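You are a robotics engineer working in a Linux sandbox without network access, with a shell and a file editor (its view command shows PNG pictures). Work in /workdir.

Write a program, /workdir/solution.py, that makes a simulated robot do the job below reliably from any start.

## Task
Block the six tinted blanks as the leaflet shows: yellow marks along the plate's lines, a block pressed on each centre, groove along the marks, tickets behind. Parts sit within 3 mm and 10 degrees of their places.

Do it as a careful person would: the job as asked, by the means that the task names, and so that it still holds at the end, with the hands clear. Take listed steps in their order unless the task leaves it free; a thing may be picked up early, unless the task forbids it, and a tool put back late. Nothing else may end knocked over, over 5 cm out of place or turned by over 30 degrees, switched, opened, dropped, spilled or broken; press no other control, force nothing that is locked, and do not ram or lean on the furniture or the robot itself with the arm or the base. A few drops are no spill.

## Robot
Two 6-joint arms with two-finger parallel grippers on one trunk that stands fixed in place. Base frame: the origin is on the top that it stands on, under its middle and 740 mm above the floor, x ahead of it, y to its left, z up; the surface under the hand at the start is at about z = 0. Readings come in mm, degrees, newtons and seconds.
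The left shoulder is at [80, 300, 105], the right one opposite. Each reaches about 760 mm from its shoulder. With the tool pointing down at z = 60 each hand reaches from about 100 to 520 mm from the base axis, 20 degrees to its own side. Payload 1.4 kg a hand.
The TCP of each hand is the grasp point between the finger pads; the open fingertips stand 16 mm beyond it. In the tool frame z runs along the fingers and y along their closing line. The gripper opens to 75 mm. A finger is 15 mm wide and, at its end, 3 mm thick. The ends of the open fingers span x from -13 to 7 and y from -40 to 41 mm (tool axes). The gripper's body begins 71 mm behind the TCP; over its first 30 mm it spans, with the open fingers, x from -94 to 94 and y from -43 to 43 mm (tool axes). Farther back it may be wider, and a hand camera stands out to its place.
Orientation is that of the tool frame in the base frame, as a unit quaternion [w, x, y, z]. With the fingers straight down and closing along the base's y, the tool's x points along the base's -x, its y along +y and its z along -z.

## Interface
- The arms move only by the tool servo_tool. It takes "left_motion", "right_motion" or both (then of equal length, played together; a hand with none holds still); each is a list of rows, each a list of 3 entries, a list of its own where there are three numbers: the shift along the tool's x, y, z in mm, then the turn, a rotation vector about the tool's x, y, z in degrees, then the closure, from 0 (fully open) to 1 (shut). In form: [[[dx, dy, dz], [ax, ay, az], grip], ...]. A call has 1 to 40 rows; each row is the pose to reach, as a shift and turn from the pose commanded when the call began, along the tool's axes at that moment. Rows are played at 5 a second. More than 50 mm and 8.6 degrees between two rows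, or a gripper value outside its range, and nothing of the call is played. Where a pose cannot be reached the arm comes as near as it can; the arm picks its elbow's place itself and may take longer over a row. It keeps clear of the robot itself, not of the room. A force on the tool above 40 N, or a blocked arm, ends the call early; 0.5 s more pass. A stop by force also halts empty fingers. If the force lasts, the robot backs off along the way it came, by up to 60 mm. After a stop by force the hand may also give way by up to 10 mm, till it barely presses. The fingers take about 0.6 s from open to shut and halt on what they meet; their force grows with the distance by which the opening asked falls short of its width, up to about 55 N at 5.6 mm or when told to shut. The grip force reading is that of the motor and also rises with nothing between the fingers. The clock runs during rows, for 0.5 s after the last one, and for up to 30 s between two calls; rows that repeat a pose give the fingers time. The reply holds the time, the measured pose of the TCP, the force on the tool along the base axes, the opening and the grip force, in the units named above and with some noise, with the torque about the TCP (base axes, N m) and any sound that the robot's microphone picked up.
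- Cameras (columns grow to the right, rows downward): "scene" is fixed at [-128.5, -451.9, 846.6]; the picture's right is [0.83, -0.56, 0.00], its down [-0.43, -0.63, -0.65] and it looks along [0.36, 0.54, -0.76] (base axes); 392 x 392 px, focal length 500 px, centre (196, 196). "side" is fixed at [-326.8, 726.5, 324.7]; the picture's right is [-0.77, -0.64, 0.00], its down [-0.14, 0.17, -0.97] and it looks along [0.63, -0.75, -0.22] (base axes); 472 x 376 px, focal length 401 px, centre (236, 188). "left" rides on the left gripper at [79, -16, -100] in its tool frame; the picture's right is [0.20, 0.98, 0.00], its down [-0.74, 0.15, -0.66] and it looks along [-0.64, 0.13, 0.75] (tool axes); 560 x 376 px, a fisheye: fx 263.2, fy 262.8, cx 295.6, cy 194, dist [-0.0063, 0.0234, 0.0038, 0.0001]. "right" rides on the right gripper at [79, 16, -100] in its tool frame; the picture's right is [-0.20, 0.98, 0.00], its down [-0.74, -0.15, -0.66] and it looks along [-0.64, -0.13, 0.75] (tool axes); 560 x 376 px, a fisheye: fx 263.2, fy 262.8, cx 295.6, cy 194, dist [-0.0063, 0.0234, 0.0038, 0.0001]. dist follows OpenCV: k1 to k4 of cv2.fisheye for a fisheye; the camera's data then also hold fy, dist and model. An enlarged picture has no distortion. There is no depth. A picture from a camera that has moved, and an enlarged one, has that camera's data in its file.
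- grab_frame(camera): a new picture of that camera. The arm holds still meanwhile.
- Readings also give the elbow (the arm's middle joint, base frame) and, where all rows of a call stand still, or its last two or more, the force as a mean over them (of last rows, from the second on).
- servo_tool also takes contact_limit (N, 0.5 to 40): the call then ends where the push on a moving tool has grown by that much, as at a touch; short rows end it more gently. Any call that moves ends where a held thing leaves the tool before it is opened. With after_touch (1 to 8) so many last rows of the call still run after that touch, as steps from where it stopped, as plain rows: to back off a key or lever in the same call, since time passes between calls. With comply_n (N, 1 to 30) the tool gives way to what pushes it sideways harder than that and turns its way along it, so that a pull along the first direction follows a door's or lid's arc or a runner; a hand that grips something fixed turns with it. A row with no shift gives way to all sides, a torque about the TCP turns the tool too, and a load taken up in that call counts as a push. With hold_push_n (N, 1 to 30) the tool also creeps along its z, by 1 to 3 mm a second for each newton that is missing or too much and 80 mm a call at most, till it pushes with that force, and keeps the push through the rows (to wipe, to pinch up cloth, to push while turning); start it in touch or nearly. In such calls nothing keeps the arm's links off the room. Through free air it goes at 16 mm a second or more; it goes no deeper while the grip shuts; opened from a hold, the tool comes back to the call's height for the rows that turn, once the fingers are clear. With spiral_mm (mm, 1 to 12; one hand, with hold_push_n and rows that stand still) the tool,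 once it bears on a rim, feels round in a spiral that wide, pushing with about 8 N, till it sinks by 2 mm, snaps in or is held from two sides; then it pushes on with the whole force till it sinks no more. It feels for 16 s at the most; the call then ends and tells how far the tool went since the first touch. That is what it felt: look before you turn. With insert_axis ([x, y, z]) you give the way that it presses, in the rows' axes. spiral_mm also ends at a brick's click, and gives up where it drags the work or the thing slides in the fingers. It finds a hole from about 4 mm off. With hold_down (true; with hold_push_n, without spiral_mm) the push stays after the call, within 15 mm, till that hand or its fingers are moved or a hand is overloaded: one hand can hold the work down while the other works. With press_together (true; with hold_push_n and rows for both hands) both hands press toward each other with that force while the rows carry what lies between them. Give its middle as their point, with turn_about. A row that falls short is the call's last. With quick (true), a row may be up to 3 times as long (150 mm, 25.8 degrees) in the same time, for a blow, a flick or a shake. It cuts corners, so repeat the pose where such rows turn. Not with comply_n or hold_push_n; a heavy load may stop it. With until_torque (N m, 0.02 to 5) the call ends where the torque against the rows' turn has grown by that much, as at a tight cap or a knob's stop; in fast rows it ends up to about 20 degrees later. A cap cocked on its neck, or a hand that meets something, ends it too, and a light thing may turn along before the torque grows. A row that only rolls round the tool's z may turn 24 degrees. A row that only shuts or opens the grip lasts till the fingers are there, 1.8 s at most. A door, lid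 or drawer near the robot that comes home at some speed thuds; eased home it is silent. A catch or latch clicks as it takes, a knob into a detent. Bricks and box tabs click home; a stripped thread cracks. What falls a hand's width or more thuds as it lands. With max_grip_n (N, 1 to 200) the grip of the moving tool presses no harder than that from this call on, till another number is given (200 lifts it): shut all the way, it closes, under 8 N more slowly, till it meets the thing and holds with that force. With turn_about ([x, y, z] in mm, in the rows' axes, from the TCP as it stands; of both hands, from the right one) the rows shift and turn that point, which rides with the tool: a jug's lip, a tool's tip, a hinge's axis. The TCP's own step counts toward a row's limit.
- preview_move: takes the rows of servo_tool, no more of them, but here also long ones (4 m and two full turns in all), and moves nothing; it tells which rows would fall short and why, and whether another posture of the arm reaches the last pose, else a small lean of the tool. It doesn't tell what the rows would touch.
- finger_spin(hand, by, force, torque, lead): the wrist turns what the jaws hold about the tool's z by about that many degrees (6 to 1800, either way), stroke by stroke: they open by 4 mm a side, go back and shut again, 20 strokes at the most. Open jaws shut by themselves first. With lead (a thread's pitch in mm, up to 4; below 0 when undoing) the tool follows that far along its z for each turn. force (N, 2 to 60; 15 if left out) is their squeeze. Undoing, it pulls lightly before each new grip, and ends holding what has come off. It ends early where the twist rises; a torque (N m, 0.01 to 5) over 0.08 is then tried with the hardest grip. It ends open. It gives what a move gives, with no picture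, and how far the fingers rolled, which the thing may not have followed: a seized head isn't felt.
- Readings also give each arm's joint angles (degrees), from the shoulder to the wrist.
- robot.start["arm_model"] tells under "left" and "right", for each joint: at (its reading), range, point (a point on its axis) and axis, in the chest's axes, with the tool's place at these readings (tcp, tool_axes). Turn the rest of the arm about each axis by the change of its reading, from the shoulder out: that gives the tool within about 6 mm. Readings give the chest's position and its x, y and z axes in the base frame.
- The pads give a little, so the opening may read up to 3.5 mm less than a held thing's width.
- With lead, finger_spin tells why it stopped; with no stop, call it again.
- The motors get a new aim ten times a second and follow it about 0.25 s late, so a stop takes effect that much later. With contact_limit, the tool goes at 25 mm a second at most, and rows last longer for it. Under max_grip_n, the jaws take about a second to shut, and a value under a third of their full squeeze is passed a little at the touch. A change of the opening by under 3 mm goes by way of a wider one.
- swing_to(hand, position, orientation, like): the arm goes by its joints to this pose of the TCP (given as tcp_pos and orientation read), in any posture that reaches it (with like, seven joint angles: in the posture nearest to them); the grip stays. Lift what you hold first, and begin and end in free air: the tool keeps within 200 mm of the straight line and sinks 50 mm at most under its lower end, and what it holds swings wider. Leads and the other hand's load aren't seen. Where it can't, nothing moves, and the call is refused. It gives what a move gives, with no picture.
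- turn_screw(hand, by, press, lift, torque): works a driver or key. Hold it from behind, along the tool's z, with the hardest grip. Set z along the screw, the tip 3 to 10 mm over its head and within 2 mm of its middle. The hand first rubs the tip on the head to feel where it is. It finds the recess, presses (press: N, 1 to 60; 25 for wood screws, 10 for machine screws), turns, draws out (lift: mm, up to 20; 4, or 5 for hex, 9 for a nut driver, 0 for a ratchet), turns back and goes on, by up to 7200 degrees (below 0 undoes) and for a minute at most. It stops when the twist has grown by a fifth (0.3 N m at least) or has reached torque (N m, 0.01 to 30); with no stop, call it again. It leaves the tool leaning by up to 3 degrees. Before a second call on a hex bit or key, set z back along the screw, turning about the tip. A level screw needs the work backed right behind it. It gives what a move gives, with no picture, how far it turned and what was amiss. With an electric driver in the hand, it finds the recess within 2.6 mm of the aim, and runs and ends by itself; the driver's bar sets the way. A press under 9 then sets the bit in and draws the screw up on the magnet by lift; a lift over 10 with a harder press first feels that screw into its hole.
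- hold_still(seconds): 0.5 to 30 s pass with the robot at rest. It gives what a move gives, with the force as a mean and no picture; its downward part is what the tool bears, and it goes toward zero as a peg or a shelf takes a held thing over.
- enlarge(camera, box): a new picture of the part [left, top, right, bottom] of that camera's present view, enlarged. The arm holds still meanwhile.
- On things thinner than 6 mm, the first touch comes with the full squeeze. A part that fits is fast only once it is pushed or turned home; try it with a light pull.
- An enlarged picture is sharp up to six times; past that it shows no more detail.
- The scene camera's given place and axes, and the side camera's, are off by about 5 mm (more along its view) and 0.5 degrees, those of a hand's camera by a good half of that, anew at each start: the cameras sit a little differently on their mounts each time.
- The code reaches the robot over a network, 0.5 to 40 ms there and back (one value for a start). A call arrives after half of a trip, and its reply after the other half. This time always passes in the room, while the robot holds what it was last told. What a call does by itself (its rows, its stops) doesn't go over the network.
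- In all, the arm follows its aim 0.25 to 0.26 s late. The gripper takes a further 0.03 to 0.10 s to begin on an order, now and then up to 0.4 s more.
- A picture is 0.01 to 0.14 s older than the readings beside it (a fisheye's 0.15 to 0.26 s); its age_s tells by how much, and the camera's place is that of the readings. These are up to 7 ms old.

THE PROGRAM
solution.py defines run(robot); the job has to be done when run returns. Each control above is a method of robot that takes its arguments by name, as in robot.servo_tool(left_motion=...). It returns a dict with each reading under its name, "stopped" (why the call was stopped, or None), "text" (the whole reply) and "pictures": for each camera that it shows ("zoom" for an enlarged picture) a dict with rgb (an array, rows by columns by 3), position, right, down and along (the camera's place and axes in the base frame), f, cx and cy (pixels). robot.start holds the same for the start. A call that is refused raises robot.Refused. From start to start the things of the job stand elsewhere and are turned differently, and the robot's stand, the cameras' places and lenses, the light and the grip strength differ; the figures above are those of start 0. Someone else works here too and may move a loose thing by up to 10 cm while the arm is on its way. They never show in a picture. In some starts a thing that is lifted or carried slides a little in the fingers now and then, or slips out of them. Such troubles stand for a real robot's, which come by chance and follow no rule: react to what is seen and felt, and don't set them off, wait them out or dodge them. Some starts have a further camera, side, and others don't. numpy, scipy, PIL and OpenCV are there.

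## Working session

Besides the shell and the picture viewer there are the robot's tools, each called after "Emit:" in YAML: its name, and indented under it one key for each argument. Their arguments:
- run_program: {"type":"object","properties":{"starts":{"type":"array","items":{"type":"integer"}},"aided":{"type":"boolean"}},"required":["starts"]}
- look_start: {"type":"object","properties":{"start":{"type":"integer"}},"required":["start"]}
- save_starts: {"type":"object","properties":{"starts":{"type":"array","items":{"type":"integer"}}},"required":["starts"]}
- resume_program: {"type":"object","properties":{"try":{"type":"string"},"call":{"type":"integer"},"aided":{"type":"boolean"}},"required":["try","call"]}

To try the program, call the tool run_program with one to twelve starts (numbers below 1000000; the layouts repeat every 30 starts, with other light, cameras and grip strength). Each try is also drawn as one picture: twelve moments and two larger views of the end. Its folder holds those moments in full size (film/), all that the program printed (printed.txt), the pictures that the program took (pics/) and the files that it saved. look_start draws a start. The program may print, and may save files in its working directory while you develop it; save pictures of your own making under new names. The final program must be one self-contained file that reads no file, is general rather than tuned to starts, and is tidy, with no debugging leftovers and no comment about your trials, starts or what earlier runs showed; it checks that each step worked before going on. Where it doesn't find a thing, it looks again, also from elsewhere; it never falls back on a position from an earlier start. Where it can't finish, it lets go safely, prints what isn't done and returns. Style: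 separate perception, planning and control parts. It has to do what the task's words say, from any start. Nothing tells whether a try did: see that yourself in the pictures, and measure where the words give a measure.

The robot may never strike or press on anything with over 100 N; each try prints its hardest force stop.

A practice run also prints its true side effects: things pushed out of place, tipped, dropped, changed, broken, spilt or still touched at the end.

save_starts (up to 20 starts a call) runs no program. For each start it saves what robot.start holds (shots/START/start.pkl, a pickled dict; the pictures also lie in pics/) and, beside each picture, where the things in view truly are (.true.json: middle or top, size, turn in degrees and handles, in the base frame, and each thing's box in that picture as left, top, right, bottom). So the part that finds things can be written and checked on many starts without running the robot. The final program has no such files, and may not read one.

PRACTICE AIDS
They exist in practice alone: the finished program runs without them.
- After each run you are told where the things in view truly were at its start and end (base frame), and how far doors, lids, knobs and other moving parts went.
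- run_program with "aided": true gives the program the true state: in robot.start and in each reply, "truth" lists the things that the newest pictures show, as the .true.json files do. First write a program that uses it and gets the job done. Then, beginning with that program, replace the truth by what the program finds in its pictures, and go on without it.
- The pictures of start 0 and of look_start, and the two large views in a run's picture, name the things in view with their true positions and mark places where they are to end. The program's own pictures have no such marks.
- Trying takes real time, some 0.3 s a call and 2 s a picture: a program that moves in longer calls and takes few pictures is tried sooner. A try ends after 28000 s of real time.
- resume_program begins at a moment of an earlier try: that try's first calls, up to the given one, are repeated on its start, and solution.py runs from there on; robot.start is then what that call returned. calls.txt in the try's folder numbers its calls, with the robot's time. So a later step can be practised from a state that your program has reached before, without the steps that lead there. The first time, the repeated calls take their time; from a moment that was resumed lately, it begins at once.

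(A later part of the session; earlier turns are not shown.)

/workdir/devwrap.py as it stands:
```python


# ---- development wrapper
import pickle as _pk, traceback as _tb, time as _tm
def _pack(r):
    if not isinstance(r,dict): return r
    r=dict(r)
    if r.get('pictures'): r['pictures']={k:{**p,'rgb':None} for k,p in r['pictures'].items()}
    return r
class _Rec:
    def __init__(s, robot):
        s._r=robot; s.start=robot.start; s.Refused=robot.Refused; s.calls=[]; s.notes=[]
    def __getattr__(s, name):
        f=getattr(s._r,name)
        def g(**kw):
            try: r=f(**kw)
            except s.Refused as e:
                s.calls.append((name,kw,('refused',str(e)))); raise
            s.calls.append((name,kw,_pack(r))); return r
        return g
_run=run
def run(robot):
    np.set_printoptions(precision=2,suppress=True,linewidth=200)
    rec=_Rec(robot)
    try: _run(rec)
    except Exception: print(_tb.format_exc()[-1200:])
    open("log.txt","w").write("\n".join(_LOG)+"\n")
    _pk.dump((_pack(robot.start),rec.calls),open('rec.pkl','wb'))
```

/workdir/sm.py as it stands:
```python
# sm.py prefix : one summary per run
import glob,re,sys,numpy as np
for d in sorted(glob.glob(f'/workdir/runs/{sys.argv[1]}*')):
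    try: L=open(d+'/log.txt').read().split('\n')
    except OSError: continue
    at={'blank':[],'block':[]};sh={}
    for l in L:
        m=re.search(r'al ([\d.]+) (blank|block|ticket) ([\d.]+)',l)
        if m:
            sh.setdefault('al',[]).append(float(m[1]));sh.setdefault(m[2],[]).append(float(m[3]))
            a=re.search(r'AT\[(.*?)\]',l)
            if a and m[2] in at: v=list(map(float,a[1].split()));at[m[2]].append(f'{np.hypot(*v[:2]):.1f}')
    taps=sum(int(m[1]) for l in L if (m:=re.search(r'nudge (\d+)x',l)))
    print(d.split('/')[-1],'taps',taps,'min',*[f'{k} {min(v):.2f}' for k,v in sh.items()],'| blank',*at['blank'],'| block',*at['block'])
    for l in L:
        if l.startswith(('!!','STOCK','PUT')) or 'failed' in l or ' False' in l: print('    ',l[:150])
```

Emit:
run_program:
  starts: [104,91,97,98,99,100,101,105,106,107]

```text
start 104: the program ran to its end; ended at 594 s after 601 calls; force stops 0; side effects: none; picture: runs/024_start104/film.png
truly, at the start (base frame, mm): tinted blank middle [117.0, 559.0, 24.0], turned -52.0 degrees; edging block middle [98.0, 635.0, 16.0], turned -87.0 degrees; tinted blank middle [345.0, 199.0, 24.0], turned -130.0 degrees; job ticket middle [301.0, 632.0, 33.0], turned -87.0 degrees; tinted blank middle [177.0, 170.0, 24.0], turned 0.0 degrees; edging block middle [134.0, 643.0, 16.0], turned 105.0 degrees; tinted blank middle [202.0, 563.0, 24.0], turned -112.0 degrees; edging block middle [220.0, 99.0, 16.0], turned -80.0 degrees; job ticket middle [336.0, 634.0, 33.0], turned -87.0 degrees; tinted blank middle [286.0, 567.0, 24.0], turned -27.0 degrees; edging block middle [188.0, 639.0, 16.0], turned -87.0 degrees; tinted blank middle [261.0, 184.0, 24.0], turned -60.0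 degrees; edging block middle [264.0, 107.0, 16.0], turned -80.0 degrees; job ticket middle [231.0, 629.0, 33.0], turned -87.0 degrees; leaflet middle [540.0, 346.0, 133.0], turned -90.0 degrees; right frame hinge middle [266.0, -254.0, 42.0], turned to 0.0 degrees (shut 0.0, open 80.0)
truly, at the end (base frame, mm): tinted blank middle [213.0, 464.0, 26.0], turned -90.0 degrees; edging block middle [213.0, 465.0, 36.0], turned -90.0 degrees; tinted blank middle [292.0, 465.0, 26.0], turned -90.0 degrees; edging block middle [293.0, 385.0, 36.0], turned -90.0 degrees; job ticket middle [352.0, 464.0, 35.0], turned -90.0 degrees; tinted blank middle [292.0, 385.0, 26.0], turned 90.0 degrees; edging block middle [212.0, 386.0, 36.0], turned 89.0 degrees; tinted blank middle [212.0, 384.0, 26.0], turned -91.0 degrees; edging block middle [291.0, 464.0, 36.0], turned -90.0 degrees; job ticket middle [353.0, 384.0, 35.0], turned -90.0 degrees; tinted blank middle [292.0, 305.0, 26.0], turned -90.0 degrees; edging block middle [188.0, 639.0, 16.0], turned -87.0 degrees; tinted blank middle [261.0, 184.0, 24.0], turned -60.0 degrees; edging block middle [291.0, 306.0, 36.0], turned 89.0 degrees; job ticket middle [353.0, 304.0, 35.0], turned -90.0 degrees; right frame hinge middle [266.0, -254.0, 42.0], turned to 0.0 degrees (shut 0.0, open 80.0)
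truly, parts that move: right frame hinge turns from 0 (shut) to 80 (open) degrees: 0 at the start, 0 to 0 on the way, 0 at the end
Trying again for the front green blank: the green blank is not where it was
Trying again for the front green blank: the green blank is not where it was
Trying again for the front green blank: the green blank is not where it was
Trying again for the front green blank: the green blank is not where it was
Trying again for the front green blank: the green blank is not where it was
Not done: the front green blank
Not done: the block on the front green blank

start 91: the program ran to its end; ended at 571 s after 527 calls; force stops 0; side effects: none; picture: runs/024_start91/film.png
truly, at the start (base frame, mm): tinted blank middle [231.0, 219.0, 24.0], turned -58.0 degrees; edging block middle [210.0, 313.0, 16.0], turned 164.0 degrees; tinted blank middle [419.0, -167.0, 24.0], turned -142.0 degrees; edging block middle [231.0, -237.0, 16.0], turned -92.0 degrees; job ticket middle [421.0, 274.0, 33.0], turned -93.0 degrees; tinted blank middle [249.0, -160.0, 24.0], turned -12.0 degrees; edging block middle [265.0, 294.0, 16.0], turned -93.0 degrees; tinted blank middle [316.0, 214.0, 24.0], turned -118.0 degrees; edging block middle [276.0, -238.0, 16.0], turned -92.0 degrees; job ticket middle [456.0, 272.0, 33.0], turned -93.0 degrees; tinted blank middle [401.0, 210.0, 24.0], turned -33.0 degrees; edging block middle [319.0, 303.0, 16.0], turned 91.0 degrees; tinted blank middle [334.0, -164.0, 24.0], turned -72.0 degrees; edging block middle [321.0, -240.0, 16.0], turned -92.0 degrees; job ticket middle [352.0, 278.0, 33.0], turned -93.0 degrees; nose piece middle [401.0, -355.0, 14.0], turned -90.0 degrees
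truly, at the end (base frame, mm): tinted blank middle [342.0, 115.0, 26.0], turned -90.0 degrees; edging block middle [263.0, 114.0, 36.0], turned 90.0 degrees; tinted blank middle [263.0, 114.0, 26.0], turned -90.0 degrees; edging block middle [343.0, 116.0, 36.0], turned -91.0 degrees; job ticket middle [403.0, 116.0, 35.0], turned -90.0 degrees; tinted blank middle [263.0, 34.0, 26.0], turned 90.0 degrees; edging block middle [264.0, -44.0, 36.0], turned -91.0 degrees; tinted blank middle [342.0, 36.0, 26.0], turned -90.0 degrees; edging block middle [341.0, -44.0, 36.0], turned -90.0 degrees; job ticket middle [402.0, 36.0, 35.0], turned -90.0 degrees; tinted blank middle [263.0, -44.0, 26.0], turned -91.0 degrees; edging block middle [264.0, 34.0, 36.0], turned -91.0 degrees; tinted blank middle [342.0, -45.0, 26.0], turned -90.0 degrees; edging block middle [342.0, 37.0, 36.0], turned 90.0 degrees; job ticket middle [403.0, -44.0, 35.0], turned -90.0 degrees; blank board middle [327.0, 248.0, 11.0], turned -93.0 degrees
truly, parts that move: teal right temple turns from 0 (shut) to 89 (open) degrees: 0 at the start, 0 to 0 on the way, 0 at the end
Trying again for the grey ticket: the grey ticket is not where it was

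start 97: the program ran to its end; ended at 652 s after 592 calls; force stops 0; side effects: none; picture: runs/024_start97/film.png
truly, at the start (base frame, mm): tinted blank middle [228.0, 279.0, 24.0], turned -54.0 degrees; edging block middle [195.0, 351.0, 16.0], turned 117.0 degrees; tinted blank middle [449.0, -97.0, 24.0], turned -129.0 degrees; edging block middle [283.0, -210.0, 16.0], turned -79.0 degrees; job ticket middle [414.0, 347.0, 33.0], turned -89.0 degrees; tinted blank middle [283.0, -131.0, 24.0], turned 1.0 degrees; edging block middle [244.0, 349.0, 16.0], turned 164.0 degrees; tinted blank middle [313.0, 281.0, 24.0], turned -114.0 degrees; edging block middle [328.0, -201.0, 16.0], turned -79.0 degrees; job ticket middle [449.0, 348.0, 33.0], turned -89.0 degrees; tinted blank middle [398.0, 282.0, 24.0], turned -29.0 degrees; edging block middle [302.0, 357.0, 16.0], turned -89.0 degrees; tinted blank middle [366.0, -114.0, 24.0], turned -59.0 degrees; edging block middle [372.0, -192.0, 16.0], turned -79.0 degrees; job ticket middle [344.0, 346.0, 33.0], turned -89.0 degrees; right safety lens middle [358.0, -306.0, 23.0], turned -90.0 degrees
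truly, at the end (base frame, mm): tinted blank middle [312.0, 166.0, 26.0], turned -90.0 degrees; edging block middle [312.0, 165.0, 36.0], turned 90.0 degrees; tinted blank middle [392.0, 165.0, 26.0], turned -90.0 degrees; edging block middle [392.0, 165.0, 36.0], turned -90.0 degrees; job ticket middle [453.0, 164.0, 35.0], turned -90.0 degrees; tinted blank middle [393.0, 85.0, 26.0], turned 90.0 degrees; edging block middle [313.0, 87.0, 36.0], turned 89.0 degrees; tinted blank middle [313.0, 86.0, 26.0], turned -90.0 degrees; edging block middle [393.0, 84.0, 36.0], turned -90.0 degrees; job ticket middle [453.0, 84.0, 35.0], turned -90.0 degrees; tinted blank middle [313.0, 6.0, 26.0], turned -91.0 degrees; edging block middle [312.0, 7.0, 36.0], turned -91.0 degrees; tinted blank middle [392.0, 4.0, 26.0], turned -90.0 degrees; edging block middle [391.0, 5.0, 36.0], turned 90.0 degrees; job ticket middle [453.0, 6.0, 35.0], turned -90.0 degrees; left safety lens middle [288.0, -304.0, 23.0], turned -90.0 degrees
truly, parts that move: left frame hinge turns from 0 (shut) to 80 (open) degrees: 0 at the start, 0 to 0 on the way, 0 at the end; teal right temple turns from 0 (shut) to 89 (open) degrees: 0 at the start, 0 to 0 on the way, 0 at the end
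Trying again for the block on the back brown blank: the fingers do not get round the blue block

start 98: the program ran to its end; ended at 658 s after 624 calls; force stops 0; side effects: none; picture: runs/024_start98/film.png
truly, at the start (base frame, mm): tinted blank middle [256.0, 279.0, 24.0], turned -51.0 degrees; edging block middle [236.0, 355.0, 16.0], turned -86.0 degrees; tinted blank middle [435.0, -122.0, 24.0], turned -139.0 degrees; edging block middle [252.0, -203.0, 16.0], turned -89.0 degrees; job ticket middle [439.0, 356.0, 33.0], turned -86.0 degrees; tinted blank middle [265.0, -126.0, 24.0], turned -9.0 degrees; edging block middle [281.0, 358.0, 16.0], turned -86.0 degrees; tinted blank middle [341.0, 284.0, 24.0], turned -111.0 degrees; edging block middle [297.0, -202.0, 16.0], turned -89.0 degrees; job ticket middle [474.0, 358.0, 33.0], turned -86.0 degrees; tinted blank middle [426.0, 290.0, 24.0], turned -26.0 degrees; edging block middle [326.0, 361.0, 16.0], turned -86.0 degrees; tinted blank middle [350.0, -124.0, 24.0], turned -69.0 degrees; edging block middle [342.0, -201.0, 16.0], turned -89.0 degrees; job ticket middle [369.0, 351.0, 33.0], turned -86.0 degrees; right safety lens middle [358.0, -306.0, 23.0], turned -90.0 degrees
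truly, at the end (base frame, mm): tinted blank middle [312.0, 166.0, 26.0], turned -90.0 degrees; edging block middle [312.0, 6.0, 36.0], turned -90.0 degrees; tinted blank middle [394.0, 165.0, 26.0], turned -90.0 degrees; edging block middle [393.0, 84.0, 36.0], turned -91.0 degrees; job ticket middle [453.0, 164.0, 35.0], turned -90.0 degrees; tinted blank middle [393.0, 85.0, 26.0], turned 90.0 degrees; edging block middle [312.0, 167.0, 36.0], turned -90.0 degrees; tinted blank middle [313.0, 86.0, 26.0], turned -90.0 degrees; edging block middle [394.0, 165.0, 36.0], turned -91.0 degrees; job ticket middle [453.0, 85.0, 35.0], turned -90.0 degrees; tinted blank middle [312.0, 5.0, 26.0], turned -90.0 degrees; edging block middle [313.0, 87.0, 36.0], turned -91.0 degrees; tinted blank middle [350.0, -124.0, 24.0], turned -69.0 degrees; edging block middle [341.0, -201.0, 16.0], turned -89.0 degrees; job ticket middle [453.0, 5.0, 35.0], turned -90.0 degrees; blank board middle [348.0, 319.0, 11.0], turned -86.0 degrees
truly, parts that move: left frame hinge turns from 0 (shut) to 80 (open) degrees: 0 at the start, 0 to 0 on the way, 0 at the end; teal right temple turns from 0 (shut) to 89 (open) degrees: 0 at the start, 0 to 0 on the way, 0 at the end
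Trying again for the front green blank: the right camera cannot make out the plate or a board
Trying again for the front grey blank: the grey blank is not where it was
Not done: the back green blank
Not done: the block on the back green blank

start 99: the program ran to its end; ended at 606 s after 591 calls; force stops 0; side effects: none; picture: runs/024_start99/film.png
truly, at the start (base frame, mm): tinted blank middle [208.0, 379.0, 24.0], turned -53.0 degrees; edging block middle [191.0, 456.0, 16.0], turned -88.0 degrees; tinted blank middle [349.0, -35.0, 24.0], turned -143.0 degrees; edging block middle [160.0, -103.0, 16.0], turned -93.0 degrees; job ticket middle [393.0, 450.0, 33.0], turned -88.0 degrees; tinted blank middle [179.0, -27.0, 24.0], turned -13.0 degrees; edging block middle [236.0, 457.0, 16.0], turned -88.0 degrees; tinted blank middle [293.0, 382.0, 24.0], turned -113.0 degrees; edging block middle [205.0, -105.0, 16.0], turned -93.0 degrees; job ticket middle [428.0, 451.0, 33.0], turned -88.0 degrees; tinted blank middle [378.0, 384.0, 24.0], turned -28.0 degrees; edging block middle [281.0, 459.0, 16.0], turned -88.0 degrees; tinted blank middle [264.0, -31.0, 24.0], turned -73.0 degrees; edging block middle [245.0, -93.0, 16.0], turned -103.0 degrees; job ticket middle [323.0, 448.0, 33.0], turned -88.0 degrees; left frame hinge middle [366.0, -316.0, 42.0], turned to 0.0 degrees (shut 0.0, open 80.0)
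truly, at the end (base frame, mm): tinted blank middle [312.0, 265.0, 26.0], turned -91.0 degrees; edging block middle [311.0, 265.0, 36.0], turned -91.0 degrees; tinted blank middle [392.0, 264.0, 26.0], turned -90.0 degrees; edging block middle [392.0, 264.0, 36.0], turned -90.0 degrees; job ticket middle [452.0, 264.0, 35.0], turned -90.0 degrees; tinted blank middle [392.0, 186.0, 26.0], turned 90.0 degrees; edging block middle [312.0, 186.0, 36.0], turned -90.0 degrees; tinted blank middle [312.0, 185.0, 26.0], turned -90.0 degrees; edging block middle [391.0, 186.0, 36.0], turned -90.0 degrees; job ticket middle [453.0, 184.0, 35.0], turned -90.0 degrees; tinted blank middle [312.0, 106.0, 26.0], turned -91.0 degrees; edging block middle [312.0, 105.0, 36.0], turned -91.0 degrees; tinted blank middle [392.0, 105.0, 26.0], turned -90.0 degrees; edging block middle [392.0, 106.0, 36.0], turned -90.0 degrees; job ticket middle [453.0, 104.0, 35.0], turned -90.0 degrees; blank board middle [302.0, 416.0, 11.0], turned -88.0 degrees
truly, parts that move: left frame hinge turns from 0 (shut) to 80 (open) degrees: 0 at the start, 0 to 0 on the way, 0 at the end; teal right temple turns from 0 (shut) to 89 (open) degrees: 0 at the start, 0 to 0 on the way, 0 at the end; right frame hinge turns from 0 (shut) to 80 (open) degrees: 0 at the start, 0 to 0 on the way, 0 at the end
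Trying again for the grey ticket: the grey ticket is not where it was

start 100: the program ran to its end; ended at 559 s after 562 calls; force stops 0; side effects: none; picture: runs/024_start100/film.png
truly, at the start (base frame, mm): tinted blank middle [160.0, 515.0, 24.0], turned -50.0 degrees; edging block middle [139.0, 591.0, 16.0], turned -85.0 degrees; tinted blank middle [393.0, 140.0, 24.0], turned -145.0 degrees; edging block middle [185.0, 80.0, 16.0], turned 13.0 degrees; job ticket middle [342.0, 595.0, 33.0], turned -85.0 degrees; tinted blank middle [223.0, 154.0, 24.0], turned -15.0 degrees; edging block middle [184.0, 594.0, 16.0], turned -85.0 degrees; tinted blank middle [245.0, 522.0, 24.0], turned -110.0 degrees; edging block middle [247.0, 75.0, 16.0], turned -95.0 degrees; job ticket middle [376.0, 598.0, 33.0], turned -85.0 degrees; tinted blank middle [330.0, 529.0, 24.0], turned -25.0 degrees; edging block middle [229.0, 598.0, 16.0], turned -85.0 degrees; tinted blank middle [308.0, 147.0, 24.0], turned -75.0 degrees; edging block middle [291.0, 71.0, 16.0], turned -95.0 degrees; job ticket middle [272.0, 590.0, 33.0], turned -85.0 degrees; right frame hinge middle [316.0, -304.0, 42.0], turned to 0.0 degrees (shut 0.0, open 80.0)
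truly, at the end (base frame, mm): tinted blank middle [263.0, 414.0, 26.0], turned -90.0 degrees; edging block middle [262.0, 414.0, 36.0], turned -90.0 degrees; tinted blank middle [342.0, 414.0, 26.0], turned -90.0 degrees; edging block middle [342.0, 415.0, 36.0], turned 90.0 degrees; job ticket middle [403.0, 414.0, 35.0], turned -90.0 degrees; tinted blank middle [342.0, 335.0, 26.0], turned 90.0 degrees; edging block middle [262.0, 255.0, 36.0], turned 89.0 degrees; tinted blank middle [262.0, 335.0, 26.0], turned -90.0 degrees; edging block middle [343.0, 334.0, 36.0], turned -90.0 degrees; job ticket middle [404.0, 334.0, 35.0], turned -90.0 degrees; tinted blank middle [262.0, 255.0, 26.0], turned -91.0 degrees; edging block middle [262.0, 335.0, 36.0], turned -91.0 degrees; tinted blank middle [342.0, 255.0, 26.0], turned -90.0 degrees; edging block middle [342.0, 256.0, 36.0], turned -91.0 degrees; job ticket middle [403.0, 256.0, 35.0], turned -90.0 degrees; right frame hinge middle [316.0, -304.0, 42.0], turned to 0.0 degrees (shut 0.0, open 80.0)
truly, parts that move: right frame hinge turns from 0 (shut) to 80 (open) degrees: 0 at the start, 0 to 0 on the way, 0 at the end

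start 101: the program ran to its end; ended at 536 s after 515 calls; force stops 0; side effects: none; picture: runs/024_start101/film.png
truly, at the start (base frame, mm): tinted blank middle [229.0, 363.0, 24.0], turned -48.0 degrees; edging block middle [205.0, 438.0, 16.0], turned -83.0 degrees; tinted blank middle [392.0, -1.0, 24.0], turned -143.0 degrees; edging block middle [190.0, -73.0, 16.0], turned -60.0 degrees; job ticket middle [407.0, 449.0, 33.0], turned -83.0 degrees; tinted blank middle [222.0, 8.0, 24.0], turned -13.0 degrees; edging block middle [249.0, 443.0, 16.0], turned -83.0 degrees; tinted blank middle [313.0, 373.0, 24.0], turned -108.0 degrees; edging block middle [248.0, -70.0, 16.0], turned -93.0 degrees; job ticket middle [442.0, 453.0, 33.0], turned -83.0 degrees; tinted blank middle [397.0, 383.0, 24.0], turned -23.0 degrees; edging block middle [294.0, 448.0, 16.0], turned -83.0 degrees; tinted blank middle [307.0, 3.0, 24.0], turned -73.0 degrees; edging block middle [308.0, -69.0, 16.0], turned 26.0 degrees; job ticket middle [337.0, 441.0, 33.0], turned -83.0 degrees; left frame hinge middle [366.0, -316.0, 42.0], turned to 0.0 degrees (shut 0.0, open 80.0)
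truly, at the end (base frame, mm): tinted blank middle [312.0, 265.0, 26.0], turned -90.0 degrees; edging block middle [312.0, 265.0, 36.0], turned -90.0 degrees; tinted blank middle [393.0, 264.0, 26.0], turned -89.0 degrees; edging block middle [392.0, 265.0, 36.0], turned -89.0 degrees; job ticket middle [453.0, 264.0, 35.0], turned -90.0 degrees; tinted blank middle [392.0, 184.0, 26.0], turned 90.0 degrees; edging block middle [313.0, 185.0, 36.0], turned -90.0 degrees; tinted blank middle [313.0, 185.0, 26.0], turned -90.0 degrees; edging block middle [392.0, 184.0, 36.0], turned -91.0 degrees; job ticket middle [453.0, 186.0, 35.0], turned -90.0 degrees; tinted blank middle [312.0, 105.0, 26.0], turned -90.0 degrees; edging block middle [312.0, 105.0, 36.0], turned -90.0 degrees; tinted blank middle [392.0, 106.0, 26.0], turned -90.0 degrees; edging block middle [392.0, 106.0, 36.0], turned 90.0 degrees; job ticket middle [452.0, 105.0, 35.0], turned -90.0 degrees; frame front middle [351.0, -385.0, 28.0], turned -90.0 degrees
truly, parts that move: left frame hinge turns from 0 (shut) to 80 (open) degrees: 0 at the start, 0 to 0 on the way, 0 at the end; teal right temple turns from 0 (shut) to 89 (open) degrees: 0 at the start, 0 to 0 on the way, 0 at the end
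Trying again for the brown ticket: the brown ticket is not where it was

start 105: the program ran to its end; ended at 604 s after 592 calls; force stops 0; side effects: none; picture: runs/024_start105/film.png
truly, at the start (base frame, mm): tinted blank middle [231.0, 260.0, 24.0], turned -50.0 degrees; edging block middle [210.0, 336.0, 16.0], turned -85.0 degrees; tinted blank middle [462.0, -116.0, 24.0], turned -142.0 degrees; edging block middle [275.0, -188.0, 16.0], turned -92.0 degrees; job ticket middle [412.0, 341.0, 33.0], turned -85.0 degrees; tinted blank middle [292.0, -112.0, 24.0], turned -12.0 degrees; edging block middle [255.0, 339.0, 16.0], turned -85.0 degrees; tinted blank middle [316.0, 267.0, 24.0], turned -110.0 degrees; edging block middle [320.0, -189.0, 16.0], turned -92.0 degrees; job ticket middle [447.0, 344.0, 33.0], turned -85.0 degrees; tinted blank middle [401.0, 275.0, 24.0], turned -25.0 degrees; edging block middle [299.0, 343.0, 16.0], turned -85.0 degrees; tinted blank middle [377.0, -114.0, 24.0], turned -72.0 degrees; edging block middle [365.0, -191.0, 16.0], turned -92.0 degrees; job ticket middle [342.0, 335.0, 33.0], turned -85.0 degrees; right safety lens middle [358.0, -306.0, 23.0], turned -90.0 degrees
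truly, at the end (base frame, mm): tinted blank middle [392.0, 165.0, 26.0], turned -90.0 degrees; edging block middle [313.0, 166.0, 36.0], turned -90.0 degrees; tinted blank middle [314.0, 166.0, 26.0], turned -90.0 degrees; edging block middle [393.0, 86.0, 36.0], turned -91.0 degrees; job ticket middle [453.0, 164.0, 35.0], turned -90.0 degrees; tinted blank middle [393.0, 85.0, 26.0], turned -90.0 degrees; edging block middle [314.0, 5.0, 36.0], turned -90.0 degrees; tinted blank middle [312.0, 85.0, 26.0], turned -90.0 degrees; edging block middle [391.0, 166.0, 36.0], turned -90.0 degrees; job ticket middle [453.0, 86.0, 35.0], turned -90.0 degrees; tinted blank middle [393.0, 6.0, 26.0], turned 90.0 degrees; edging block middle [312.0, 86.0, 36.0], turned -90.0 degrees; tinted blank middle [314.0, 4.0, 26.0], turned -89.0 degrees; edging block middle [393.0, 6.0, 36.0], turned 90.0 degrees; job ticket middle [453.0, 6.0, 35.0], turned -90.0 degrees; blank board middle [323.0, 302.0, 11.0], turned -85.0 degrees
truly, parts that move: left frame hinge turns from 0 (shut) to 80 (open) degrees: 0 at the start, 0 to 0 on the way, 0 at the end; teal right temple turns from 0 (shut) to 89 (open) degrees: 0 at the start, 0 to 0 on the way, 0 at the end

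start 106: the program ran to its end; ended at 504 s after 494 calls; force stops 0; side effects: none; picture: runs/024_start106/film.png
truly, at the start (base frame, mm): tinted blank middle [275.0, 361.0, 24.0], turned -53.0 degrees; edging block middle [258.0, 437.0, 16.0], turned -88.0 degrees; tinted blank middle [430.0, -20.0, 24.0], turned -143.0 degrees; edging block middle [248.0, -101.0, 16.0], turned -79.0 degrees; job ticket middle [460.0, 432.0, 33.0], turned -88.0 degrees; tinted blank middle [260.0, -11.0, 24.0], turned -13.0 degrees; edging block middle [303.0, 439.0, 16.0], turned -88.0 degrees; tinted blank middle [360.0, 364.0, 24.0], turned -113.0 degrees; edging block middle [286.0, -90.0, 16.0], turned -93.0 degrees; job ticket middle [495.0, 433.0, 33.0], turned -88.0 degrees; tinted blank middle [445.0, 366.0, 24.0], turned -28.0 degrees; edging block middle [350.0, 451.0, 16.0], turned 24.0 degrees; tinted blank middle [345.0, -16.0, 24.0], turned -73.0 degrees; edging block middle [331.0, -92.0, 16.0], turned -93.0 degrees; job ticket middle [390.0, 430.0, 33.0], turned -88.0 degrees; left frame hinge middle [366.0, -316.0, 42.0], turned to 0.0 degrees (shut 0.0, open 80.0)
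truly, at the end (base frame, mm): tinted blank middle [312.0, 264.0, 26.0], turned -90.0 degrees; edging block middle [312.0, 186.0, 36.0], turned -90.0 degrees; tinted blank middle [392.0, 265.0, 26.0], turned -90.0 degrees; edging block middle [391.0, 265.0, 36.0], turned -90.0 degrees; job ticket middle [453.0, 266.0, 35.0], turned -90.0 degrees; tinted blank middle [260.0, -11.0, 24.0], turned -13.0 degrees; edging block middle [312.0, 265.0, 36.0], turned -91.0 degrees; tinted blank middle [312.0, 185.0, 26.0], turned -90.0 degrees; edging block middle [392.0, 106.0, 36.0], turned -90.0 degrees; job ticket middle [454.0, 186.0, 35.0], turned -90.0 degrees; tinted blank middle [312.0, 105.0, 26.0], turned -91.0 degrees; edging block middle [311.0, 105.0, 36.0], turned -91.0 degrees; tinted blank middle [393.0, 106.0, 26.0], turned -90.0 degrees; edging block middle [331.0, -92.0, 16.0], turned -93.0 degrees; job ticket middle [453.0, 105.0, 35.0], turned -90.0 degrees; frame front middle [351.0, -385.0, 28.0], turned -90.0 degrees
truly, parts that move: left frame hinge turns from 0 (shut) to 80 (open) degrees: 0 at the start, 0 to 0 on the way, 0 at the end; teal right temple turns from 0 (shut) to 89 (open) degrees: 0 at the start, 0 to 0 on the way, 0 at the end
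Trying again for the grey ticket: the grey ticket is not where it was
Not done: the back brown blank
Not done: the block on the back brown blank

start 107: the program ran to its end; ended at 765 s after 744 calls; force stops 0; side effects: none; picture: runs/024_start107/film.png
truly, at the start (base frame, mm): tinted blank middle [156.0, 569.0, 24.0], turned -55.0 degrees; edging block middle [141.0, 646.0, 16.0], turned -90.0 degrees; tinted blank middle [375.0, 202.0, 24.0], turned -136.0 degrees; edging block middle [196.0, 112.0, 16.0], turned -86.0 degrees; job ticket middle [343.0, 636.0, 33.0], turned -90.0 degrees; tinted blank middle [205.0, 190.0, 24.0], turned -6.0 degrees; edging block middle [186.0, 646.0, 16.0], turned -90.0 degrees; tinted blank middle [241.0, 570.0, 24.0], turned -115.0 degrees; edging block middle [240.0, 115.0, 16.0], turned -86.0 degrees; job ticket middle [378.0, 636.0, 33.0], turned -90.0 degrees; tinted blank middle [326.0, 570.0, 24.0], turned -30.0 degrees; edging block middle [231.0, 647.0, 16.0], turned -90.0 degrees; tinted blank middle [290.0, 196.0, 24.0], turned -66.0 degrees; edging block middle [285.0, 119.0, 16.0], turned -86.0 degrees; job ticket middle [273.0, 635.0, 33.0], turned -90.0 degrees; right frame hinge middle [366.0, -254.0, 42.0], turned to 0.0 degrees (shut 0.0, open 80.0)
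truly, at the end (base frame, mm): tinted blank middle [313.0, 464.0, 26.0], turned -90.0 degrees; edging block middle [312.0, 464.0, 36.0], turned -91.0 degrees; tinted blank middle [392.0, 465.0, 26.0], turned -90.0 degrees; edging block middle [391.0, 384.0, 36.0], turned 89.0 degrees; job ticket middle [453.0, 465.0, 35.0], turned -90.0 degrees; tinted blank middle [392.0, 384.0, 26.0], turned 89.0 degrees; edging block middle [312.0, 385.0, 36.0], turned -91.0 degrees; tinted blank middle [312.0, 385.0, 26.0], turned -90.0 degrees; edging block middle [390.0, 465.0, 36.0], turned -90.0 degrees; job ticket middle [453.0, 384.0, 35.0], turned -90.0 degrees; tinted blank middle [312.0, 305.0, 26.0], turned -91.0 degrees; edging block middle [311.0, 305.0, 36.0], turned -91.0 degrees; tinted blank middle [392.0, 305.0, 26.0], turned -90.0 degrees; edging block middle [391.0, 306.0, 36.0], turned -90.0 degrees; job ticket middle [453.0, 304.0, 35.0], turned -91.0 degrees; left side shield middle [270.0, -364.0, 29.0], turned -90.0 degrees
truly, parts that move: right frame hinge turns from 0 (shut) to 80 (open) degrees: 0 at the start, 0 to 0 on the way, 0 at the end
Trying again for the block on the back grey blank: the grey blank is not where it was
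Trying again for the block on the back brown blank: the blue block is not where it was
Trying again for the block on the back brown blank: the blue block is not where it was
```

```bash
cd /workdir; python3 sm.py 024 | cut -c1-150; for s in 104 98 106; do echo == $s; grep -B5 -A3 "^!!" runs/024_start$s/log.txt | head -24 | cut -c1-130; done
```

```text
024_start100 taps 40 min al 0.68 blank 0.70 block 0.68 ticket 0.77 | blank 1.1 1.3 1.7 0.6 1.1 0.8 | block 0.7 0.8 0.4 0.6 0.6 0.2
     STOCK #38 ['ticket'] []
024_start101 taps 37 min al 0.67 blank 0.67 block 0.70 ticket 0.65 | blank 1.0 0.5 0.9 1.3 0.3 0.9 | block 0.5 0.6 0.4 1.0 0.4 0.5
     !! setback #457 the brown ticket is not where it was
     STOCK #459 ['ticket'] [431 459]
024_start104 taps 66 min al 0.70 blank 0.43 block 0.80 ticket 0.66 | blank 0.9 1.4 1.3 0.9 1.3 | block 0.7 0.8 1.0 0.8 0.6
     STOCK #34 ['ticket'] []
     !! setback #247 the green blank is not where it was
     STOCK #249 ['blank'] [250 190]
     !! setback #259 the green blank is not where it was
     STOCK #261 ['blank'] [250 190]
     !! setback #271 the green blank is not where it was
     STOCK #273 ['blank'] [250 190]
     !! setback #283 the green blank is not where it was
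     STOCK #285 ['blank'] [250 189]
     !! setback #295 the green blank is not where it was
     STOCK #297 ['blank'] [250 190]
024_start105 taps 80 min al 0.67 blank 0.77 block 0.73 ticket 0.79 | blank 0.8 0.9 0.7 0.8 1.0 2.4 | block 1.7 0.2 0.0 0.5 2.0 0.7
024_start106 taps 61 min al 0.68 blank 0.77 block 0.73 ticket 0.64 | blank 1.2 1.1 0.9 0.4 0.8 | block 0.2 0.8 0.4 0.5 0.1
     !! setback #370 the grey ticket is not where it was
     STOCK #372 ['ticket'] [448 434]
024_start107 taps 132 min al 0.50 blank 0.19 block 0.00 ticket 0.68 | blank 1.1 0.8 1.2 0.8 1.4 1.9 | block 0.4 0.0 0.2 1.6 0.8 1.6 1.4
     STOCK #34 ['ticket'] []
     !! setback #418 the grey blank is not where it was
     PUT BACK #418
     STOCK #435 ['blank'] [386 470 387 463 199 113]
       #458 align failed al 0.49
     !! setback #512 the blue block is not where it was
     STOCK #514 ['block'] [288 118]
     !! setback #521 the blue block is not where it was
     STOCK #523 ['block'] [197 116]
024_start91 taps 40 min al 0.64 blank 0.71 block 0.84 ticket 0.76 | blank 1.1 1.0 0.7 1.3 0.8 0.8 | block 0.7 0.3 0.7 1.1 0.6 0.5
     !! setback #380 the grey ticket is not where it was
     STOCK #382 ['ticket'] [420 272]
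024_start97 taps 76 min al 0.62 blank 0.73 block 0.74 ticket 0.70 | blank 0.9 0.9 1.0 1.1 0.8 1.4 | block 1.1 0.6 1.3 0.9 1.3 0.6
     !! setback #354 the fingers do not get round the blue block
     STOCK #356 ['block'] [280 -214]
024_start98 taps 100 min al 0.53 blank 0.00 block 0.76 ticket 0.88 | blank 0.9 1.1 0.9 0.6 1.3 | block 0.4 0.8 1.1 1.2 1.1
       #25 align failed al 0.50
     anchor #25 right board False al 0.50 [358 -112 6] [0.0 0.0 0.0]
       #42 align failed al 0.49
       #43 align failed al 0.49
     !! setback #43 the right camera cannot make out the plate or a board
     STOCK #45 ['blank'] [347 -124]
     !! setback #56 the grey blank is not where it was
     STOCK #58 ['blank'] [422 -131]
024_start99 taps 61 min al 0.55 blank 0.75 block 0.77 ticket 0.65 | blank 0.6 1.5 1.2 0.8 1.2 0.7 | block 0.7 1.3 0.9 0.5 1.8 0.1
     !! setback #446 the grey ticket is not where it was
     STOCK #448 ['ticket'] [400 436]
== 104
   #236 al 0.78 blank 0.82 miss[-0.0 1.3 0.3 2.4 0.2 -0.1] F[-2 -1 2]
   #240 al 0.81 blank 0.90 AT[0.3 1.3 -0.1]
PICK #240 green blank left lean 10 cost 2.9 [250 190 20] sag [-0.1 -0.2 -0.0 0.1 -0.1 -0.1] fr [0.2 0.6 0.6 0.6 0.4 0.2]
   #243 al 0.86 blank 0.75 hand[2.7 3.7 26.2 -0.5 -1.2 0.1]
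   #247 al 0.87 blank 0.47 d[0.1 0.1 0.0 -0.1 0.0 0.0] hand[0.5 0.7 1.2 -0.0 -0.1 0.1]
!! setback #247 the green blank is not where it was
STOCK #249 ['blank'] [250 190]
  id #252 blank [249 190 20] green -0.40 0.96
  id #253 ticket [339 313 10] NO 0.26
PICK #253 green blank left lean 10 cost 2.9 [250 190 20] sag [0.0 -0.0 -0.0 0.0 -0.0 -0.2] fr [0.2 0.6 0.5 0.6 0.4 0.2]
   #256 al 0.85 blank 0.72 hand[0.5 0.1 25.0 -0.0 -0.1 0.7]
   #259 al 0.86 blank 0.43 d[0.1 -0.0 -0.0 0.0 -0.0 0.0] hand[0.8 -0.1 0.3 -0.1 -0.1 0.5]
!! setback #259 the green blank is not where it was
STOCK #261 ['blank'] [250 190]
  id #264 blank [249 190 20] green -0.41 0.95
  id #265 ticket [339 313 10] NO 0.26
PICK #265 green blank left lean 10 cost 2.9 [250 190 20] sag [-0.1 0.0 -0.3 0.2 -0.1 -0.2] fr [0.2 0.6 0.5 0.7 0.4 0.2]
   #268 al 0.87 blank 0.75 hand[1.3 -0.3 26.3 -0.2 -0.4 0.8]
   #271 al 0.87 blank 0.48 d[0.0 -0.2 0.1 -0.1 -0.0 0.0] hand[0.8 1.0 1.5 -0.2 0.3 -0.2]
!! setback #271 the green blank is not where it was
STOCK #273 ['blank'] [250 190]
  id #276 blank [248 190 20] green -0.39 0.95
  id #277 ticket [339 313 10] NO 0.26
PICK #277 green blank left lean 10 cost 2.9 [250 190 20] sag [-0.1 -0.0 -0.1 0.0 -0.1 -0.3] fr [0.2 0.6 0.5 0.6 0.4 0.3]
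== 98
  id #39 block [294 -202 9] blue 0.00 1.00
  id #40 block [339 -201 9] blue 0.00 0.99
PICK #40 green blank right lean 0 cost 1.8 [347 -124 20] sag [-0.0 -0.1 -0.0 0.0 0.0 -0.1] fr [0.2 0.7 0.6 0.6 0.4 0.4]
  #42 align failed al 0.49
  #43 align failed al 0.49
!! setback #43 the right camera cannot make out the plate or a board
STOCK #45 ['blank'] [347 -124]
  id #48 blank [372 -130 8] green -0.43 0.75
  id #49 block [273 -148 25] NO 0.22
--
  id #51 block [295 -120 8] NO 0.25
  id #52 block [309 -208 9] blue 0.00 1.00
  id #53 block [354 -208 8] blue 0.00 0.93
PICK #53 grey blank right lean 25 cost 5.2 [423 -130 20] sag [-0.0 -0.1 -0.0 -0.1 0.0 -0.0] fr [0.2 0.7 0.6 0.6 0.4 0.4]
   #56 al 0.73 blank 0.00 d[0.2 0.3 -0.0 -0.0 0.0 0.0] hand[-3.3 3.7 24.3 -1.1 0.2 -0.0]
!! setback #56 the grey blank is not where it was
STOCK #58 ['blank'] [422 -131]
  id #61 blank [453 -133 8] grey -0.02 0.72
  id #62 blank [581 -110 0] NO 0.00
== 106
   #359 al 0.92 ticket 0.97 miss[0.5 -0.4 -0.8 0.1 0.0 -0.1] F[3 -2 1]
   #363 al 0.94 ticket 1.00 AT[-0.0 0.0 0.0]
PICK #363 grey ticket left lean 0 cost 0.0 [448 434 8] sag [-0.2 -0.1 0.1 -0.2 0.0 -0.1] fr [0.1 0.7 0.5 0.6 0.4 0.3]
   #367 al 0.76 ticket 0.98 hand[0.3 -2.3 28.7 -0.6 0.3 0.3]
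   #370 al 0.77 ticket 0.99 d[-0.0 0.3 0.0 3.2 0.0 -0.3] hand[0.7 0.2 3.0 -0.4 0.3 0.0]
!! setback #370 the grey ticket is not where it was
STOCK #372 ['ticket'] [448 434]
  id #375 blank [509 439 0] NO 0.00
  id #376 ticket [378 431 8] NO 0.55
```

```bash
cd /workdir && ls && wc -l src/*.py && cat build.sh && ls runs | tail -15
```

```text
_sol.py
b1.py
b2.py
b3.py
b4.py
ba.py
ba2.pkl
ba2.py
ba3.pkl
ba3.py
ba4.py
build.sh
c1.py
c2.py
c3.py
c4.py
c5.py
c6.py
c7.py
cam.py
camlib.py
dev.py
devlog.py
devwrap.py
ends.py
find1.py
g1.py
g2.py
g3.py
h1.py
h2.py
j1.py
j2.py
j3.py
j4.py
j5.py
j6.py
kin.py
kinlib.py
lint.py
mk1.py
mont.py
pics
plates.pkl
plot.py
q1.py
q2.py
q3.py
q4.py
q5.py
q6.py
ra.py
ra2.py
ra3.py
reach.py
rp.py
rp2.py
runs
shots
show.py
sm.py
smoke.py
solution.py
src
src_020
start0
t1.py
t2.py
t3.py
t4.py
t5.py
t6.py
t7.py
t8.py
tab.py
tx.py
v
views.pkl
x1.py
x2.py
x3.py
xlib.py
zs.py
  221 src/10_geometry.py
   85 src/20_edges.py
  157 src/22_models.py
  193 src/30_trace.py
  209 src/32_scene.py
  138 src/34_spot.py
  188 src/36_eyes.py
  147 src/40_plan.py
  182 src/50_control.py
  163 src/60_handle.py
  226 src/70_job.py
 1909 total
#!/bin/bash
cd /workdir; cat src/*.py $1 devlog.py devwrap.py > solution.py; python3 -c "import ast;ast.parse(open('solution.py').read())"; python3 lint.py
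020_start86
020_start88
021_start72
022_start72
023_start72
024_start100
024_start101
024_start104
024_start105
024_start106
024_start107
024_start91
024_start97
024_start98
024_start99
```

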